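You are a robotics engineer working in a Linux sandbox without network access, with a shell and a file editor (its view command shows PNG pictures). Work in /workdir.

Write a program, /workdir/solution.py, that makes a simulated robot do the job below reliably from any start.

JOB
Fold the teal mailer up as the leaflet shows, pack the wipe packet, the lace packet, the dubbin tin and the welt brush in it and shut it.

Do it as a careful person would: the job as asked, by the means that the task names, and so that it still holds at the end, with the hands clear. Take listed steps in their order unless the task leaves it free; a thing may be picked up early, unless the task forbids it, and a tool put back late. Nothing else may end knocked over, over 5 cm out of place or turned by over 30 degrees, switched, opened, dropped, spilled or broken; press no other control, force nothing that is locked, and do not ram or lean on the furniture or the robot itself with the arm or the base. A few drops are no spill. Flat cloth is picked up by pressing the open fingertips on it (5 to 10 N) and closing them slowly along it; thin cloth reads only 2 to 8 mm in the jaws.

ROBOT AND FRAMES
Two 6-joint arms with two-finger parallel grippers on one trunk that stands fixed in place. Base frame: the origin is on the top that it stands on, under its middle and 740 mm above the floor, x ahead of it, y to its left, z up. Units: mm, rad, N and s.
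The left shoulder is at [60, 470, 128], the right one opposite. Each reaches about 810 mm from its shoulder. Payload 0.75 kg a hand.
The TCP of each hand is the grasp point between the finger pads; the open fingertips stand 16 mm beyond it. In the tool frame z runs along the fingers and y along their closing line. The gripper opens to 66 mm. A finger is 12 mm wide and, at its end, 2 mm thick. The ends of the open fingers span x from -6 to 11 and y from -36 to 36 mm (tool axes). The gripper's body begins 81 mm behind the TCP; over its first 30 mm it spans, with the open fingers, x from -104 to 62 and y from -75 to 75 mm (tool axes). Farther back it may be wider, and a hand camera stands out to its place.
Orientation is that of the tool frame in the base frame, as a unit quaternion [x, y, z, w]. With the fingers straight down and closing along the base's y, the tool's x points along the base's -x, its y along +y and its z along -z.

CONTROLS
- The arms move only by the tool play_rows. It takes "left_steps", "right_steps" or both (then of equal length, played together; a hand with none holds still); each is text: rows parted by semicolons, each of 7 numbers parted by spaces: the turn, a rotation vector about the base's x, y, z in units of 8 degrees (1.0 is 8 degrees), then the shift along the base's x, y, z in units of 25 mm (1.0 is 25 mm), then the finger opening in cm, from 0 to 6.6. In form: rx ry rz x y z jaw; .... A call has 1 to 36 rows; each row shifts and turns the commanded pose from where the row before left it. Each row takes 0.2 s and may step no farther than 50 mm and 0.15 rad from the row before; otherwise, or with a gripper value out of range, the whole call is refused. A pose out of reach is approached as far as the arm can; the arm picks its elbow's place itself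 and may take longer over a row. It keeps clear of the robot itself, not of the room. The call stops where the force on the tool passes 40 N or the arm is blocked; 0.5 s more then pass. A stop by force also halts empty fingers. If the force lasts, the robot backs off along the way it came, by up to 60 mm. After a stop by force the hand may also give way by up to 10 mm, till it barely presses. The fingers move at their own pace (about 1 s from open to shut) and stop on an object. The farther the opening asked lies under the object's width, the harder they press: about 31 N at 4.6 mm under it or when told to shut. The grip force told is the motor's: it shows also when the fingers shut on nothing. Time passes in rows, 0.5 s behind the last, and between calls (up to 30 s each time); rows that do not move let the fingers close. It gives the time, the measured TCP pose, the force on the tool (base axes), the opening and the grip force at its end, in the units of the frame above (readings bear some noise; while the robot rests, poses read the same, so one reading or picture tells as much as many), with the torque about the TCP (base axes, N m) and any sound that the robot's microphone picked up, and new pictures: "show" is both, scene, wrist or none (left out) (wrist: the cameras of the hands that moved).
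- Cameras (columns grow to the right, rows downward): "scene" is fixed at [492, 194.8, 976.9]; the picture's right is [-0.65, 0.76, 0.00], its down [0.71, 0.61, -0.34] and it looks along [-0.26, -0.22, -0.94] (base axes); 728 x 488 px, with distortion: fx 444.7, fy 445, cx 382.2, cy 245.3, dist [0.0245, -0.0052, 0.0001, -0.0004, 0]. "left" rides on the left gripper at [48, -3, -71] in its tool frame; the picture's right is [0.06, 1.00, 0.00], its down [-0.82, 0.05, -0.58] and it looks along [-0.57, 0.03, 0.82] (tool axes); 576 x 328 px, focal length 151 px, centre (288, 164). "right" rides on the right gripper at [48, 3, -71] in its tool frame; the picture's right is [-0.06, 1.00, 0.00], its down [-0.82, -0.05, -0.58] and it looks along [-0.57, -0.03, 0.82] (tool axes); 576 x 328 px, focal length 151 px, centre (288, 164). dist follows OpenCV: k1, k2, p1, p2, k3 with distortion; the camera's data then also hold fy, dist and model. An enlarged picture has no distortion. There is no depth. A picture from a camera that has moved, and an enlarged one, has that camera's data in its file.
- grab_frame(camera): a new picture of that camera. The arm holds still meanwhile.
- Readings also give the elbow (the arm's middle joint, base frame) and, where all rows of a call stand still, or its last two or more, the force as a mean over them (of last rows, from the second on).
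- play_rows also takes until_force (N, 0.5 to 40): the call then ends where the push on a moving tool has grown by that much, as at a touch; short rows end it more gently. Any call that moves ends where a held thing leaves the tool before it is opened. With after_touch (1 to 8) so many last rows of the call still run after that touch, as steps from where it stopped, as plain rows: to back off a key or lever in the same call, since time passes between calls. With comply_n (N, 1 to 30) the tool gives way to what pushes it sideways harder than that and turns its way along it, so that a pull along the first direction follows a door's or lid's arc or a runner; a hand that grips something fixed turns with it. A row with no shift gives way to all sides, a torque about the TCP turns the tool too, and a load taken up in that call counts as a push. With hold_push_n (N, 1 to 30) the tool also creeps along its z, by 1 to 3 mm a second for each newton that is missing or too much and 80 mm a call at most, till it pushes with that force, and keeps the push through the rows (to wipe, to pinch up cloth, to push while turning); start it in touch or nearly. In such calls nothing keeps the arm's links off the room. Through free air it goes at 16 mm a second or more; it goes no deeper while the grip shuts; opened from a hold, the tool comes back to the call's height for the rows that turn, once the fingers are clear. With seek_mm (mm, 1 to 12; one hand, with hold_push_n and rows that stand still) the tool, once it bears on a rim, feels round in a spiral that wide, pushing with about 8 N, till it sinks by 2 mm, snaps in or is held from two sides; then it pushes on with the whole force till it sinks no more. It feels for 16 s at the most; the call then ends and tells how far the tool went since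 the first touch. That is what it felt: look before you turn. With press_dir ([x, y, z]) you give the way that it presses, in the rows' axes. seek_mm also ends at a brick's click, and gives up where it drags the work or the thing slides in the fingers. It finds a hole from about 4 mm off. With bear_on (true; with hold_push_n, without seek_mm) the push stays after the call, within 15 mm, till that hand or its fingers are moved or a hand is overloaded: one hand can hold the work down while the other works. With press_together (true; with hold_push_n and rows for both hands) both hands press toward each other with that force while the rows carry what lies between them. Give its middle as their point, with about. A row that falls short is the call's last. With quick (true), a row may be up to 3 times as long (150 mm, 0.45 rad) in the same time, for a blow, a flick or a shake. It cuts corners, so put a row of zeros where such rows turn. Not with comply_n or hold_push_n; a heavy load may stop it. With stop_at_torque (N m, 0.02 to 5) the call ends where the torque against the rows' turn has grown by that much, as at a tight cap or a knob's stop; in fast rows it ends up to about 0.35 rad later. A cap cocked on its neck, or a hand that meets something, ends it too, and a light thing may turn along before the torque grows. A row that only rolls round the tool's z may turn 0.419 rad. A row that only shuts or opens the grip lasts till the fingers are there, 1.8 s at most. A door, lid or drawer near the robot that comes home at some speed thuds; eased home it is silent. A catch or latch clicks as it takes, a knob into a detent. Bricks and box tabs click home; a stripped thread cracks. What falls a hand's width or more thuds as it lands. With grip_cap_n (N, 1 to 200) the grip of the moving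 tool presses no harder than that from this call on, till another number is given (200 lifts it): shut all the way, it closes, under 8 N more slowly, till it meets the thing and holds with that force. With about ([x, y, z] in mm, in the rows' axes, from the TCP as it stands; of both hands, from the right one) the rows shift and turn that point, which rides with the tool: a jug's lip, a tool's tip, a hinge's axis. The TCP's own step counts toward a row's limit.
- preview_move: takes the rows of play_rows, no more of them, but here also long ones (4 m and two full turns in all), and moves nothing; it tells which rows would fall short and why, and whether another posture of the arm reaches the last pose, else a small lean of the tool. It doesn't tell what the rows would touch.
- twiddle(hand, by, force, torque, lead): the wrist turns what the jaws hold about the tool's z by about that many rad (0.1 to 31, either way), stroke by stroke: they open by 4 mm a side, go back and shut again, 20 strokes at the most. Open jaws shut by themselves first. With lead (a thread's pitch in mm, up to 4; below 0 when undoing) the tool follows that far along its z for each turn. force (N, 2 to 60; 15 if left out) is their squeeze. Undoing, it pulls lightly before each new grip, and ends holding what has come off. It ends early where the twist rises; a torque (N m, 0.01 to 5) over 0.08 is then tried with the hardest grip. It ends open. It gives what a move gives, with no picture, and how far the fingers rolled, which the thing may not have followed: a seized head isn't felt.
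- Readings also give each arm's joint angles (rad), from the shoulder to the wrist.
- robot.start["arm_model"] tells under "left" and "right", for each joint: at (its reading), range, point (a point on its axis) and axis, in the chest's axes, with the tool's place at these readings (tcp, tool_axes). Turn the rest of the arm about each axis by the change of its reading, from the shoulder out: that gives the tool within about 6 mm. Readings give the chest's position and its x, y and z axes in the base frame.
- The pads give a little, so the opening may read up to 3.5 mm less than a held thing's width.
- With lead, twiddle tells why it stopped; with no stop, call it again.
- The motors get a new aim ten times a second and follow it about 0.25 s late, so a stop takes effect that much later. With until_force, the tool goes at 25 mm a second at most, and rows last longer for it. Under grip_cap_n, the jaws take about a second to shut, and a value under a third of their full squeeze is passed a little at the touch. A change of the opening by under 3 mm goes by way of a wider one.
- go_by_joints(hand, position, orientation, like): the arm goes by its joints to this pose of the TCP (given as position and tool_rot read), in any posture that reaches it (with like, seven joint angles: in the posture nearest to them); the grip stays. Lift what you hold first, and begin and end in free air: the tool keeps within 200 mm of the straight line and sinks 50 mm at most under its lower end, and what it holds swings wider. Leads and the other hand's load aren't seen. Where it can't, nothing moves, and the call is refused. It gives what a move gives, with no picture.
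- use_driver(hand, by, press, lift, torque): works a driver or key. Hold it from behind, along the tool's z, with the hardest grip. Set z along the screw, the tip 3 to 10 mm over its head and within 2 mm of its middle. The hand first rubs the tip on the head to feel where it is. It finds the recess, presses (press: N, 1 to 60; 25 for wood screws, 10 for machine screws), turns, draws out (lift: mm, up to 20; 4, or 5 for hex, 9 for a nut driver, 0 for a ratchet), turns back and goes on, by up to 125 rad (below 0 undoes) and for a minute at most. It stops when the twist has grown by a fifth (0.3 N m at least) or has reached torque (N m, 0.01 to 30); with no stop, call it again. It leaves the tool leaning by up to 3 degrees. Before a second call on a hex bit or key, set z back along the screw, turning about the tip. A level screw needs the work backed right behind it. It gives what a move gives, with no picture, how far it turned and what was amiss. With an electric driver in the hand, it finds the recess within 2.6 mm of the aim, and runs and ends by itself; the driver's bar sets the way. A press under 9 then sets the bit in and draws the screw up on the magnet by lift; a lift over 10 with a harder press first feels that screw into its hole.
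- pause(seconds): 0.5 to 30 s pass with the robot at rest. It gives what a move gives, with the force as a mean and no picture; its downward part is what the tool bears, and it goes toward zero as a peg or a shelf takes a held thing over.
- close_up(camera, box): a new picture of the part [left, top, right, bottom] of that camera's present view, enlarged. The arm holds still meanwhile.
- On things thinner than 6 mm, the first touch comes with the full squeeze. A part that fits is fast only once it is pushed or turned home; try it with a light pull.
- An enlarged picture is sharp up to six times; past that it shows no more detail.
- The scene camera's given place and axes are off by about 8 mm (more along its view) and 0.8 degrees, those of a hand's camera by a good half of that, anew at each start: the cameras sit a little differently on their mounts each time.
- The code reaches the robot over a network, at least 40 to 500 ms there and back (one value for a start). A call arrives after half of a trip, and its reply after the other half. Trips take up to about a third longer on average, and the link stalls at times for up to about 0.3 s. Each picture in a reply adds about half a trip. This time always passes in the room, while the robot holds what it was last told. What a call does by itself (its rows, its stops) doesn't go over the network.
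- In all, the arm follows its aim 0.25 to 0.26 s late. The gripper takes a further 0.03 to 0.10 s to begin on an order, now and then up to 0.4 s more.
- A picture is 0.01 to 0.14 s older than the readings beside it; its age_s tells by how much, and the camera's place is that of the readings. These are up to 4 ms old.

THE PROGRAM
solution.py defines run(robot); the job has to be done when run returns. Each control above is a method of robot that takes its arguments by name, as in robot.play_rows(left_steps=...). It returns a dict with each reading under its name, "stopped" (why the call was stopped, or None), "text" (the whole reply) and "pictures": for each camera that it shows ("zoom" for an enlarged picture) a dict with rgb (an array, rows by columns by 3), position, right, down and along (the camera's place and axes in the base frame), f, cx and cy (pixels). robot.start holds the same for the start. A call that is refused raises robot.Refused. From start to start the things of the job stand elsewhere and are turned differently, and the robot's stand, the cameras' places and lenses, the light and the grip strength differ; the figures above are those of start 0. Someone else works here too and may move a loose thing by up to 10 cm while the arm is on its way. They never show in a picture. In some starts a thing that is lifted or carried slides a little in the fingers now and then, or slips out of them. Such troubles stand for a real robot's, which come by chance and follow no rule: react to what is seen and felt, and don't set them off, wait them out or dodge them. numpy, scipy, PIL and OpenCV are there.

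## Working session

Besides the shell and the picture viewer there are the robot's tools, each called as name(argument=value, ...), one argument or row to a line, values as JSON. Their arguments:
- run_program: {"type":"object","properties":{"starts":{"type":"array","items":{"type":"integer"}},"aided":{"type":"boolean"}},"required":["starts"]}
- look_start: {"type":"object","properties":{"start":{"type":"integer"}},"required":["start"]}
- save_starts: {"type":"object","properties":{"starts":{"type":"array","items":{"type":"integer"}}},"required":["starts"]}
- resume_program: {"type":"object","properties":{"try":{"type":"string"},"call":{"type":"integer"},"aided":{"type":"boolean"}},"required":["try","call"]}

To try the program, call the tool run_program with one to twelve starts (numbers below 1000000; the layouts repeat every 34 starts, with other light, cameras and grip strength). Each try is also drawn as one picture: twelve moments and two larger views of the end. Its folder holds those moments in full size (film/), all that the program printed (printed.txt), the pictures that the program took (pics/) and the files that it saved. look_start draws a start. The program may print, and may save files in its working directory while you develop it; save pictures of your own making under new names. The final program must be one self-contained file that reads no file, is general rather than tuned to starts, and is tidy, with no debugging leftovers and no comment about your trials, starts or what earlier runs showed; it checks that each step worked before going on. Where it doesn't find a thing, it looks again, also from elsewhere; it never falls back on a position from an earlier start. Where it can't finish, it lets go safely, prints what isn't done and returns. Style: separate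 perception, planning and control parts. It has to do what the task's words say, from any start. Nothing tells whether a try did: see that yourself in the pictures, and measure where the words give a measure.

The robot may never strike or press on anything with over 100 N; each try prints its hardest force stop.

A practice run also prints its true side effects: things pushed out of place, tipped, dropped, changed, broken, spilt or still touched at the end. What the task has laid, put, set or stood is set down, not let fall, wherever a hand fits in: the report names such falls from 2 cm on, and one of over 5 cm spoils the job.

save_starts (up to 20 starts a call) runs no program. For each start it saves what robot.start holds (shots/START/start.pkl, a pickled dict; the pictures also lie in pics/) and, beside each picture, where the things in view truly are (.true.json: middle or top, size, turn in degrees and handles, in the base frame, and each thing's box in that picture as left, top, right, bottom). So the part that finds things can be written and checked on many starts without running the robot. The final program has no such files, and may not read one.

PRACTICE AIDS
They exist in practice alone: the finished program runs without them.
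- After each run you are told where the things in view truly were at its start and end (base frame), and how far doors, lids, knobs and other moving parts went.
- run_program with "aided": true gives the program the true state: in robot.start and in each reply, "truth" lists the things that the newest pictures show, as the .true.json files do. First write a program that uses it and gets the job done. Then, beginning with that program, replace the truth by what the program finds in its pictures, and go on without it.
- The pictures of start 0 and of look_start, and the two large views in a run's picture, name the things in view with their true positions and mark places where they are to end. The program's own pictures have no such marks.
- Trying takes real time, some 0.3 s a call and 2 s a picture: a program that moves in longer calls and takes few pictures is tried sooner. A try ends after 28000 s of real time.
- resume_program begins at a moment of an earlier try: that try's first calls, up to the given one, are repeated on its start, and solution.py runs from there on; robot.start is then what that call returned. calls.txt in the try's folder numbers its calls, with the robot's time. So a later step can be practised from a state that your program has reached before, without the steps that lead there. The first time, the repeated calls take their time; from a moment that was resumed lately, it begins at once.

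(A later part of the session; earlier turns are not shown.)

run_program(
  starts=[300,301,302,307],
  aided=true,
)

```text
start 300: the program ran to its end; ended at 1282 s after 888 calls; force stops 0; side effects: kit laces was dropped, not set down; lace packet was let fall 6 cm into its place; picture: runs/079_start300/film.png
truly, at the start (base frame, mm): teal mailer middle [308.0, 58.0, 2.0], turned 75.0 degrees; wipe packet middle [78.0, 319.0, 9.0], turned 136.0 degrees; teal mailer inside top [304.0, 59.0, 3.0], turned 75.0 degrees; lace packet middle [198.0, 358.0, 9.0], turned 178.0 degrees; dubbin tin middle [146.0, -250.0, 9.0], turned 22.0 degrees; welt brush middle [398.0, -198.0, 10.0], turned 121.0 degrees; teal mailer left outer wall middle [276.0, -67.0, 2.0], turned to -0.0 degrees (shut 90.0, open 0.0); teal mailer left wall top middle [268.0, -100.0, 2.0], turned to 0.0 degrees (shut 90.0, open 0.0); teal mailer left inner wall middle [259.0, -132.0, 2.0], turned to 0.0 degrees (shut 90.0, open 0.0); teal mailer left front ear middle [363.0, -82.0, 2.0], turned to -0.0 degrees (shut 90.0, open 0.0); teal mailer left back ear middle [193.0, -38.0, 2.0], turned to 0.0 degrees (shut 90.0, open 0.0); teal mailer front wall middle [395.0, 35.0, 2.0], turned to 0.0 degrees (shut 90.0, open 0.0); teal mailer back wall middle [222.0, 80.0, 2.0], turned to -0.0 degrees (shut 90.0, open 0.0); teal mailer left lid wing middle [108.0, -4.0, 2.0], turned to 0.0 degrees (shut 90.0, open 0.0); teal mailer right back ear middle [253.0, 197.0, 2.0], turned to 0.0 degrees (shut 90.0, open 0.0); teal mailer right wall top middle [349.0, 215.0, 2.0], turned to 0.0 degrees (shut 90.0, open 0.0)
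truly, at the end (base frame, mm): teal mailer middle [178.0, 0.0, 2.0], turned 84.0 degrees; teal mailer right wall top middle [188.0, 94.0, 63.0], turned to 89.3 degrees (shut 90.0, open 0.0); teal mailer left wall top middle [169.0, -95.0, 63.0], turned to 88.9 degrees (shut 90.0, open 0.0); teal mailer left front ear middle [204.0, -99.0, 33.0], turned to 89.5 degrees (shut 90.0, open 0.0); teal mailer right outer wall middle [188.0, 98.0, 32.0], turned to 89.5 degrees (shut 90.0, open 0.0); teal mailer left outer wall middle [168.0, -98.0, 32.0], turned to 89.5 degrees (shut 90.0, open 0.0); teal mailer right lid wing middle [180.0, 87.0, 40.0], turned to 88.9 degrees (shut 90.0, open 0.0); teal mailer right back ear middle [152.0, 98.0, 33.0], turned to 89.5 degrees (shut 90.0, open 0.0); teal mailer right front ear middle [223.0, 91.0, 33.0], turned to 89.5 degrees (shut 90.0, open 0.0); teal mailer right inner wall middle [187.0, 91.0, 33.0], turned to 90.1 degrees (shut 90.0, open 0.0); teal mailer left lid wing middle [163.0, -87.0, 40.0], turned to 88.9 degrees (shut 90.0, open 0.0); teal mailer left inner wall middle [169.0, -91.0, 33.0], turned to 90.4 degrees (shut 90.0, open 0.0); teal mailer left back ear middle [133.0, -91.0, 33.0], turned to 89.5 degrees (shut 90.0, open 0.0); teal mailer lid middle [171.0, 0.0, 62.0], turned to 95.8 degrees (shut 90.0, open 0.0); teal mailer tuck flap middle [231.0, -6.0, 35.0], turned to 82.5 degrees (shut 90.0, open 0.0); teal mailer front wall middle [240.0, -7.0, 32.0], turned to 84.6 degrees (shut 90.0, open 0.0)
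truly, parts that move: teal mailer left outer wall turns from 90 (shut) to 0 (open) degrees: -0 at the start, -0 to 90 on the way, 89.5 at the end; teal mailer left wall top turns from 90 (shut) to 0 (open) degrees: 0 at the start, 0 to 89.3 on the way, 88.9 at the end; teal mailer left inner wall turns from 90 (shut) to 0 (open) degrees: 0 at the start, 0 to 110.5 on the way, 90.4 at the end; teal mailer left front ear turns from 90 (shut) to 0 (open) degrees: -0 at the start, -77 to 132.7 on the way, 89.5 at the end; teal mailer left back ear turns from 90 (shut) to 0 (open) degrees: 0 at the start, 0 to 93.3 on the way, 89.5 at the end; teal mailer front wall turns from 90 (shut) to 0 (open) degrees: 0 at the start, 0 to 161 on the way, 84.6 at the end; teal mailer back wall turns from 90 (shut) to 0 (open) degrees: -0 at the start, -0.3 to 88.4 on the way, 84.3 at the end; teal mailer left lid wing turns from 90 (shut) to 0 (open) degrees: 0 at the start, 0 to 92.8 on the way, 88.9 at the end

start 301: the program ran to its end; ended at 787 s after 497 calls; force stops 0; side effects: kit mailer flap is still touched; picture: runs/079_start301/film.png
truly, at the start (base frame, mm): teal mailer middle [244.0, -17.0, 2.0], turned 98.0 degrees; wipe packet middle [169.0, 271.0, 9.0], turned 157.0 degrees; teal mailer inside top [240.0, -17.0, 3.0], turned 98.0 degrees; lace packet middle [348.0, 339.0, 9.0], turned 77.0 degrees; dubbin tin middle [361.0, -384.0, 9.0], turned 70.0 degrees; welt brush middle [239.0, -318.0, 10.0], turned -63.0 degrees; teal mailer right front ear middle [315.0, 115.0, 2.0], turned to -0.0 degrees (shut 90.0, open 0.0); teal mailer right outer wall middle [227.0, 111.0, 2.0], turned to -0.0 degrees (shut 90.0, open 0.0); teal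 mailer front wall middle [333.0, -4.0, 2.0], turned to 0.0 degrees (shut 90.0, open 0.0); teal mailer right wall top middle [222.0, 145.0, 2.0], turned to 0.0 degrees (shut 90.0, open 0.0); teal mailer right inner wall middle [218.0, 178.0, 2.0], turned to 0.0 degrees (shut 90.0, open 0.0); teal mailer left wall top middle [267.0, -178.0, 2.0], turned to 0.0 degrees (shut 90.0, open 0.0); teal mailer left outer wall middle [262.0, -144.0, 2.0], turned to -0.0 degrees (shut 90.0, open 0.0); teal mailer left front ear middle [348.0, -125.0, 2.0], turned to -0.0 degrees (shut 90.0, open 0.0); teal mailer left inner wall middle [271.0, -211.0, 2.0], turned to 0.0 degrees (shut 90.0, open 0.0); teal mailer right back ear middle [141.0, 91.0, 2.0], turned to 0.0 degrees (shut 90.0, open 0.0)
truly, at the end (base frame, mm): teal mailer middle [330.0, -4.0, 28.0], turned 97.0 degrees; wipe packet middle [182.0, 319.0, 9.0], turned 180.0 degrees; teal mailer inside top [326.0, -4.0, 28.0], turned 97.0 degrees; lace packet middle [348.0, 339.0, 9.0], turned 77.0 degrees; dubbin tin middle [361.0, -384.0, 9.0], turned 70.0 degrees; welt brush middle [253.0, -382.0, 10.0], turned 0.0 degrees; teal mailer right wall top middle [292.0, 131.0, 72.0], turned to 35.4 degrees (shut 90.0, open 0.0); teal mailer left inner wall middle [352.0, -199.0, 29.0], turned to 0.2 degrees (shut 90.0, open 0.0); teal mailer right inner wall middle [288.0, 103.0, 86.0], turned to 71.2 degrees (shut 90.0, open 0.0); teal mailer left wall top middle [348.0, -166.0, 29.0], turned to 0.3 degrees (shut 90.0, open 0.0); teal mailer right front ear middle [337.0, 93.0, 73.0], turned to 88.3 degrees (shut 90.0, open 0.0); teal mailer left front ear middle [359.0, -96.0, 74.0], turned to 89.9 degrees (shut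 90.0, open 0.0); teal mailer right outer wall middle [306.0, 112.0, 49.0], turned to 49.6 degrees (shut 90.0, open 0.0); teal mailer left outer wall middle [344.0, -132.0, 29.0], turned to 0.1 degrees (shut 90.0, open 0.0); teal mailer left back ear middle [266.0, -110.0, 34.0], turned to 83.6 degrees (shut 90.0, open 0.0); teal mailer right back ear middle [244.0, 82.0, 33.0], turned to 89.1 degrees (shut 90.0, open 0.0)
truly, parts that move: teal mailer right front ear turns from 90 (shut) to 0 (open) degrees: -0 at the start, -76.5 to 134.3 on the way, 88.3 at the end; teal mailer right outer wall turns from 90 (shut) to 0 (open) degrees: -0 at the start, -0 to 90.4 on the way, 49.6 at the end; teal mailer front wall turns from 90 (shut) to 0 (open) degrees: 0 at the start, 0 to 160.9 on the way, 82.6 at the end; teal mailer right wall top turns from 90 (shut) to 0 (open) degrees: 0 at the start, 0 to 66.1 on the way, 35.4 at the end; teal mailer right inner wall turns from 90 (shut) to 0 (open) degrees: 0 at the start, 0 to 121 on the way, 71.2 at the end; teal mailer left wall top turns from 90 (shut) to 0 (open) degrees: 0 at the start, 0 to 0.5 on the way, 0.3 at the end; teal mailer left outer wall turns from 90 (shut) to 0 (open) degrees: -0 at the start, -0 to 2.2 on the way, 0.1 at the end; teal mailer left front ear turns from 90 (shut) to 0 (open) degrees: -0 at the start, -76.5 to 140.7 on the way, 89.9 at the end

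start 302: the program ran to its end; ended at 1528 s after 964 calls; force stops 0; side effects: none; picture: runs/079_start302/film.png
truly, at the start (base frame, mm): teal mailer middle [271.0, -25.0, 2.0], turned 67.0 degrees; wipe packet middle [193.0, 244.0, 9.0], turned -153.0 degrees; teal mailer inside top [267.0, -24.0, 3.0], turned 67.0 degrees; lace packet middle [270.0, 376.0, 9.0], turned -27.0 degrees; dubbin tin middle [50.0, -204.0, 9.0], turned -74.0 degrees; welt brush middle [192.0, -307.0, 10.0], turned -14.0 degrees; teal mailer right inner wall middle [347.0, 156.0, 2.0], turned to 0.0 degrees (shut 90.0, open 0.0); teal mailer right wall top middle [334.0, 125.0, 2.0], turned to 0.0 degrees (shut 90.0, open 0.0); teal mailer right outer wall middle [321.0, 94.0, 2.0], turned to -0.0 degrees (shut 90.0, open 0.0); teal mailer right front ear middle [399.0, 52.0, 2.0], turned to -0.0 degrees (shut 90.0, open 0.0); teal mailer left front ear middle [305.0, -171.0, 2.0], turned to -0.0 degrees (shut 90.0, open 0.0); teal mailer front wall middle [353.0, -60.0, 2.0], turned to 0.0 degrees (shut 90.0, open 0.0); teal mailer right back ear middle [237.0, 121.0, 2.0], turned to 0.0 degrees (shut 90.0, open 0.0); teal mailer left outer wall middle [220.0, -144.0, 2.0], turned to -0.0 degrees (shut 90.0, open 0.0); teal mailer left wall top middle [207.0, -175.0, 2.0], turned to 0.0 degrees (shut 90.0, open 0.0); teal mailer left inner wall middle [194.0, -206.0, 2.0], turned to 0.0 degrees (shut 90.0, open 0.0)
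truly, at the end (base frame, mm): teal mailer middle [177.0, -1.0, 2.0], turned 85.0 degrees; teal mailer right wall top middle [186.0, 94.0, 63.0], turned to 88.2 degrees (shut 90.0, open 0.0); teal mailer left wall top middle [168.0, -96.0, 63.0], turned to 87.6 degrees (shut 90.0, open 0.0); teal mailer left front ear middle [203.0, -99.0, 33.0], turned to 89.5 degrees (shut 90.0, open 0.0); teal mailer left outer wall middle [167.0, -99.0, 32.0], turned to 89.5 degrees (shut 90.0, open 0.0); teal mailer right outer wall middle [186.0, 97.0, 32.0], turned to 89.5 degrees (shut 90.0, open 0.0); teal mailer right front ear middle [221.0, 90.0, 33.0], turned to 89.5 degrees (shut 90.0, open 0.0); teal mailer left inner wall middle [168.0, -92.0, 33.0], turned to 91.7 degrees (shut 90.0, open 0.0); teal mailer left lid wing middle [161.0, -87.0, 39.0], turned to 88.9 degrees (shut 90.0, open 0.0); teal mailer right inner wall middle [185.0, 90.0, 33.0], turned to 91.1 degrees (shut 90.0, open 0.0); teal mailer right back ear middle [150.0, 97.0, 33.0], turned to 89.5 degrees (shut 90.0, open 0.0); teal mailer left back ear middle [132.0, -92.0, 33.0], turned to 89.5 degrees (shut 90.0, open 0.0); teal mailer lid middle [169.0, 0.0, 61.0], turned to 96.7 degrees (shut 90.0, open 0.0); teal mailer tuck flap middle [229.0, -6.0, 34.0], turned to 81.8 degrees (shut 90.0, open 0.0); teal mailer front wall middle [238.0, -7.0, 32.0], turned to 85.4 degrees (shut 90.0, open 0.0); teal mailer back wall middle [115.0, 5.0, 32.0], turned to 84.2 degrees (shut 90.0, open 0.0)
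truly, parts that move: teal mailer right inner wall turns from 90 (shut) to 0 (open) degrees: 0 at the start, 0 to 108.7 on the way, 91.1 at the end; teal mailer right wall top turns from 90 (shut) to 0 (open) degrees: 0 at the start, 0 to 92.3 on the way, 88.2 at the end; teal mailer right outer wall turns from 90 (shut) to 0 (open) degrees: -0 at the start, -0 to 90.1 on the way, 89.5 at the end; teal mailer right front ear turns from 90 (shut) to 0 (open) degrees: -0 at the start, -76.5 to 143.4 on the way, 89.5 at the end; teal mailer left front ear turns from 90 (shut) to 0 (open) degrees: -0 at the start, -76.5 to 140.3 on the way, 89.5 at the end; teal mailer front wall turns from 90 (shut) to 0 (open) degrees: 0 at the start, 0 to 160.9 on the way, 85.4 at the end; teal mailer right back ear turns from 90 (shut) to 0 (open) degrees: 0 at the start, 0 to 89.9 on the way, 89.5 at the end; teal mailer left outer wall turns from 90 (shut) to 0 (open) degrees: -0 at the start, -0.1 to 90 on the way, 89.5 at the end

start 307: the program ran to its end; ended at 1434 s after 1098 calls; force stops 0; side effects: none; picture: runs/079_start307/film.png
truly, at the start (base frame, mm): teal mailer middle [239.0, -37.0, 2.0], turned 81.0 degrees; wipe packet middle [6.0, 264.0, 9.0], turned -32.0 degrees; teal mailer inside top [235.0, -36.0, 3.0], turned 81.0 degrees; lace packet middle [312.0, 249.0, 9.0], turned 15.0 degrees; dubbin tin middle [249.0, -357.0, 9.0], turned -163.0 degrees; welt brush middle [26.0, -283.0, 10.0], turned 63.0 degrees; teal mailer right front ear middle [345.0, 70.0, 2.0], turned to -0.0 degrees (shut 90.0, open 0.0); teal mailer right outer wall middle [259.0, 91.0, 2.0], turned to -0.0 degrees (shut 90.0, open 0.0); teal mailer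 right wall top middle [264.0, 124.0, 2.0], turned to 0.0 degrees (shut 90.0, open 0.0); teal mailer front wall middle [327.0, -50.0, 2.0], turned to 0.0 degrees (shut 90.0, open 0.0); teal mailer right inner wall middle [269.0, 157.0, 2.0], turned to 0.0 degrees (shut 90.0, open 0.0); teal mailer left front ear middle [307.0, -170.0, 2.0], turned to -0.0 degrees (shut 90.0, open 0.0); teal mailer right back ear middle [170.0, 97.0, 2.0], turned to 0.0 degrees (shut 90.0, open 0.0); teal mailer left wall top middle [214.0, -197.0, 2.0], turned to 0.0 degrees (shut 90.0, open 0.0); teal mailer left inner wall middle [209.0, -230.0, 2.0], turned to 0.0 degrees (shut 90.0, open 0.0); teal mailer left outer wall middle [219.0, -164.0, 2.0], turned to -0.0 degrees (shut 90.0, open 0.0)
truly, at the end (base frame, mm): teal mailer middle [179.0, -4.0, 2.0], turned 87.0 degrees; teal mailer left wall top middle [173.0, -99.0, 63.0], turned to 86.4 degrees (shut 90.0, open 0.0); teal mailer right wall top middle [184.0, 91.0, 63.0], turned to 86.6 degrees (shut 90.0, open 0.0); teal mailer left front ear middle [209.0, -101.0, 33.0], turned to 89.5 degrees (shut 90.0, open 0.0); teal mailer left outer wall middle [173.0, -103.0, 32.0], turned to 89.5 degrees (shut 90.0, open 0.0); teal mailer left lid wing middle [167.0, -91.0, 39.0], turned to 88.9 degrees (shut 90.0, open 0.0); teal mailer left inner wall middle [174.0, -96.0, 33.0], turned to 92.9 degrees (shut 90.0, open 0.0); teal mailer right outer wall middle [184.0, 94.0, 32.0], turned to 89.5 degrees (shut 90.0, open 0.0); teal mailer left back ear middle [137.0, -97.0, 33.0], turned to 89.5 degrees (shut 90.0, open 0.0); teal mailer right front ear middle [220.0, 89.0, 33.0], turned to 89.5 degrees (shut 90.0, open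 0.0); teal mailer right inner wall middle [184.0, 87.0, 33.0], turned to 92.7 degrees (shut 90.0, open 0.0); teal mailer right back ear middle [148.0, 93.0, 33.0], turned to 89.5 degrees (shut 90.0, open 0.0); teal mailer lid middle [171.0, -4.0, 62.0], turned to 96.5 degrees (shut 90.0, open 0.0); teal mailer tuck flap middle [232.0, -7.0, 34.0], turned to 81.8 degrees (shut 90.0, open 0.0); teal mailer front wall middle [241.0, -8.0, 32.0], turned to 84.1 degrees (shut 90.0, open 0.0); teal mailer back wall middle [117.0, -1.0, 32.0], turned to 84.1 degrees (shut 90.0, open 0.0)
truly, parts that move: teal mailer right front ear turns from 90 (shut) to 0 (open) degrees: -0 at the start, -76.3 to 130.6 on the way, 89.5 at the end; teal mailer right outer wall turns from 90 (shut) to 0 (open) degrees: -0 at the start, -0 to 90.3 on the way, 89.5 at the end; teal mailer right wall top turns from 90 (shut) to 0 (open) degrees: 0 at the start, 0 to 86.9 on the way, 86.6 at the end; teal mailer front wall turns from 90 (shut) to 0 (open) degrees: 0 at the start, 0 to 161 on the way, 84.1 at the end; teal mailer right inner wall turns from 90 (shut) to 0 (open) degrees: 0 at the start, 0 to 110.4 on the way, 92.7 at the end; teal mailer left front ear turns from 90 (shut) to 0 (open) degrees: -0 at the start, -76.3 to 140.7 on the way, 89.5 at the end; teal mailer right back ear turns from 90 (shut) to 0 (open) degrees: 0 at the start, 0 to 89.9 on the way, 89.5 at the end; teal mailer left wall top turns from 90 (shut) to 0 (open) degrees: 0 at the start, 0 to 86.8 on the way, 86.4 at the end
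```

```bash
cd /workdir; ls runs | tail -12; tools/sl 079 301 8 | head -60
```

```text
077_start310
077_start314
078_start300
078_start301
078_start302
078_start303
078_start304
078_start305
079_start300
079_start301
079_start302
079_start307
STEP 8 crease the left side #264 t408
 LOOK19 #267 (213 -6 5) err(2.4 1.0 0.5) agree 0.95 outer+=0/0 top+=0/0 inner+=2/-0
 grasp:1639 #272 r(65 -22 44) e(-0 0 1) F(0 0 -3) w40
 grasp:1640 #273 r(65 -19 46) e(0 3 3) F(2 3 -0) w3 | (211 -10 2) 6 
 crease_side:1818 #278 r(54 -24 97) e(-1 -2 -1) F(-2 -2 -0) w2 | (206 -16 33) 6 8
 crease_side:1819 #283 l(9 236 13) e(1 -0 -1) F(-2 2 1) w0 | (206 -14 34) 7 8
 crease_side:1820 #284 l(9 213 11) e(1 2 -1) F(-2 5 1) w0 | (208 -16 34) 7 8
 crease_side:1821 #285 r(71 -23 55) e(6 -1 12) F(2 2 26) w2 | (208 -15 2) 7  front=76 inner+=5 outer+=9 top+=5
 crease_side:1822 #287 l(8 156 138) e(-0 -1 -1) F(1 -3 -2) w0 | (208 -16 2) 7  front=73 inner+=1 outer+=50 top+=22
 LOOK20 #294 (212 -13 8) err(3.0 1.4 0.6) agree 0.79 outer+=51/50 top+=22/22 inner+=-1/1
crease the left side: the side wall's top is not creased
 release:1662 #295 l(57 257 191) e(1 -1 1) F(0 -1 -2) w66 | (209 -14 2) 7  front=77
 release:1662 #298 r(-12 -239 189) e(-2 -1 -1) F(2 1 1) w66
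 LOOK21 #303 (212 -13 8) err(3.0 1.3 0.6) agree 0.80 outer+=50/50 top+=22/22 inner+=-0/1
 grasp:1639 #308 r(69 -22 41) e(0 -0 -2) F(4 4 -1) w40
 grasp:1640 #309 r(69 -23 41) e(0 -1 -1) F(4 4 -1) w2 | (210 -18 2) 11 
 crease_side:1819 #314 l(9 237 15) e(1 0 1) F(3 -0 -2) w0 | (210 -19 2) 11 
 crease_side:1820 #315 l(8 211 13) e(-0 0 -0) F(-0 4 1) w0
 crease_side:1821 #316 r(71 -25 41) e(2 -3 -2) F(0 2 19) w2 | (212 -21 2) 11 
 crease_side:1822 #318 l(7 157 139) e(-1 1 0) F(3 -3 -0) w0 top+=31
 LOOK22 #325 (214 -20 12) err(3.2 1.3 0.8) agree 0.81 outer+=51/50 top+=32/31 inner+=-2/2
crease the left side: the side wall's top is not creased
 release:1662 #326 l(73 261 192) e(1 0 2) F(0 -1 -2) w66 | (211 -21 2) 11 
 release:1662 #329 r(-31 -230 190) e(-1 -1 -0) F(3 0 1) w66
 LOOK23 #334 (214 -20 12) err(3.2 1.4 0.8) agree 0.80 outer+=51/50 top+=22/31 inner+=9/2
```

```bash
cd /workdir; tools/sl 079 301 9 | cut -c1-220 | head -150; ls runs/079_start301 runs/079_start301/film
```

```text
STEP 9 raise the back wall and roll the left side in #334 t521
 LOOK24 #337 (214 -20 12) err(3.3 1.4 0.8) agree 0.80 back=0/-0 outer+=51/50 top+=22/31 inner+=9/2
 grasp:1639 #342 r(67 -22 42) e(-1 0 -0) F(0 -0 -2) w40
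 grasp:1640 #343 r(68 -21 44) e(-0 1 1) F(0 1 -1) w2 | (211 -25 2) 15 
 LOOK25 #355 (335 -5 2) err(1.9 1.8 0.9) agree 0.88 top+=22/31 inner+=9/1
 raise_back_w:1830 #356 l(-16 41 4) e(-2 -1 -1) F(1 -4 24) w40 | (333 -7 2) 1  front=78
 LOOK26 #359 (335 -5 2) err(2.0 2.1 0.9) agree 0.69 back=0/0 top+=22/31 inner+=9/1
 grasp:1639 #361 r(-91 -93 41) e(-0 -0 -0) F(-1 -1 -2) w30
 grasp:1640 #362 r(-91 -93 42) e(0 -0 1) F(-2 -4 0) w2 bear-=92
 raise_back_w:1834 #363 r(-31 -95 50) e(5 -2 2) F(-3 -4 14) w2 | (338 -5 2) 4  back=59 bear-=88
 raise_back_w:1835 #364 l(13 87 127) e(2 0 -3) F(1 -1 -2) w40
 raise_back_w:1837 #366 r(-19 -96 43) e(8 -3 2) F(-2 -1 12) w2 back=75 bear-=86
 LOOK27 #369 (340 -2 4) err(2.3 2.5 0.3) agree 0.70 back=75/75 top+=22/31 inner+=9/1
 LOOK28 #373 (340 -3 4) err(2.4 2.4 0.4) agree 0.68 back=90/90 top+=22/31 inner+=9/1
 LOOK29 #377 (340 -3 4) err(2.3 2.3 0.4) agree 0.67 back=89/89 top+=22/31 inner+=9/1
 LOOK30 #381 (340 -3 5) err(3.2 2.4 0.5) agree 0.68 back=88/88 top+=22/31 inner+=9/1
 roll_side:1873 #386 l(0 181 53) e(0 -0 1) F(1 0 2) w66 | (337 -5 2) 4  back=88
  STOP stopped in row 32 (left hand): the held thing left the tool; the comma
  STOP stopped (left hand): the held thing left the tool; the commanded pose 
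 roll_side:1874 #390 l(-3 89 27) e(-3 -2 6) F(2 -4 3) w18 | (337 -6 2) 5  inner+=112 outer+=90 top+=55
 squeeze_side:1855 #391 l(-4 92 23) e(-4 -3 3) F(-2 2 3) w22 | (336 -6 2) 5  top+=57
 squeeze_side:1856 #392 l(-5 93 22) e(-5 -2 2) F(-2 2 1) w8 inner+=120 top+=59
 seat_tabs:1863 #393 l(-5 93 22) e(-5 -2 2) F(0 -3 30) w8
 seat_tabs:1867 #402 l(-4 94 24) e(-4 -1 4) F(-1 2 -3) w8 | (336 -6 3) 5 1 inner+=117 top+=62
 squeeze_side:1855 #403 l(-5 92 25) e(-5 -3 5) F(-0 -1 -1) w22 | (336 -6 2) 5  bear-=84 inner+=112 top+=56
 squeeze_side:1856 #404 l(-4 93 25) e(-4 -2 5) F(-1 1 -0) w8 inner+=121 top+=58
 seat_tabs:1863 #405 l(-4 93 25) e(-4 -2 5) F(0 -4 33) w8
 seat_tabs:1867 #414 l(-4 93 25) e(-4 -2 5) F(-1 1 -0) w8 inner+=115 top+=65
 squeeze_side:1855 #415 l(-5 92 26) e(-5 -3 6) F(-2 0 -2) w22 inner+=111 top+=57
 squeeze_side:1856 #416 l(-4 93 26) e(-4 -2 6) F(-1 1 0) w8 | (336 -7 2) 5  inner+=121
 seat_tabs:1863 #417 l(-4 93 25) e(-4 -2 5) F(1 -3 33) w8 top+=60
 seat_tabs:1867 #426 l(-3 93 26) e(-3 -2 6) F(-1 1 0) w8 | (336 -6 2) 5  inner+=114 top+=66
 roll_side:1879 #427 l(-4 92 27) e(-4 -3 7) F(-1 1 0) w26 | (336 -6 2) 6  inner+=108 top+=56
 roll_side:1880 #428 l(-4 95 87) e(-4 -0 -3) F(1 -1 -2) w26 | (333 -5 2) 7  bear-=82 fear+=88 inner+=72 outer+=51 top+=36
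 LOOK31 #439 (318 -12 7) err(-11.7 -8.1 -0.3) agree -0.00 back=46/88 outer+=40/50 top+=48/36 inner+=55/71
raise the back wall and roll the left side in: the mailer does not look as expected
 release:1662 #440 l(71 256 189) e(-0 0 -1) F(3 -2 0) w66 | (330 -4 28) 7 27 front=83 outer+=50
 release:1662 #443 r(13 -242 190) e(-1 -1 -0) F(3 1 0) w66
 LOOK32 #452 (317 -11 7) err(-12.8 -7.3 0.1) agree -0.09 back=49/88 outer+=41/50 top+=48/35 inner+=57/71
raise the back wall and roll the left side in: the mailer does not look as expected
 release:1662 #453 l(51 256 189) e(-2 -0 -1) F(2 -1 0) w66
 release:1662 #456 r(-10 -238 189) e(-1 1 -1) F(2 1 -0) w66
 LOOK33 #465 (317 -12 7) err(-12.6 -8.4 0.1) agree -0.04 back=49/88 outer+=39/50 top+=51/35 inner+=59/71
raise the back wall and roll the left side in: the mailer does not look as expected
 release:1662 #466 l(50 257 187) e(-2 -1 -3) F(1 1 1) w66
 release:1662 #469 r(-10 -237 187) e(-1 1 -3) F(1 -0 1) w66
 LOOK34 #478 (317 -12 7) err(-12.8 -8.4 0.1) agree -0.05 back=50/88 outer+=39/50 top+=50/35 inner+=59/71
raise the back wall and roll the left side in: the mailer does not look as expected
 release:1662 #479 l(51 259 187) e(-1 1 -3) F(0 1 1) w66
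 release:1662 #482 r(-11 -238 186) e(-1 1 -4) F(0 0 0) w66
 LOOK35 #491 (317 -12 7) err(-12.9 -8.1 0.1) agree -0.04 back=50/88 outer+=40/50 top+=50/35 inner+=59/71 bear-=89/84
raise the back wall and roll the left side in: the mailer does not look as expected
 release:1662 #492 l(51 257 186) e(-1 -0 -4) F(-2 1 2) w66
 release:1662 #495 r(-10 -239 187) e(-1 -0 -3) F(1 -0 2) w66
GAVE UP at 9 raise the back wall and roll the left side in
END t=787 real=893=33
runs/079_start301:
calls.txt
film
film.png
log.txt
pics
printed.txt
solution.py
state0.pkl
state1.pkl
state2.pkl
state3.pkl
state4.pkl
state5.pkl
state6.pkl
state7.pkl
state8.pkl
state9.pkl
views.pkl

runs/079_start301/film:
00_0s.png
01_41s.png
02_63s.png
03_98s.png
04_140s.png
05_200s.png
06_316s.png
07_447s.png
08_596s.png
09_703s.png
10_747s.png
11_787s.png
```

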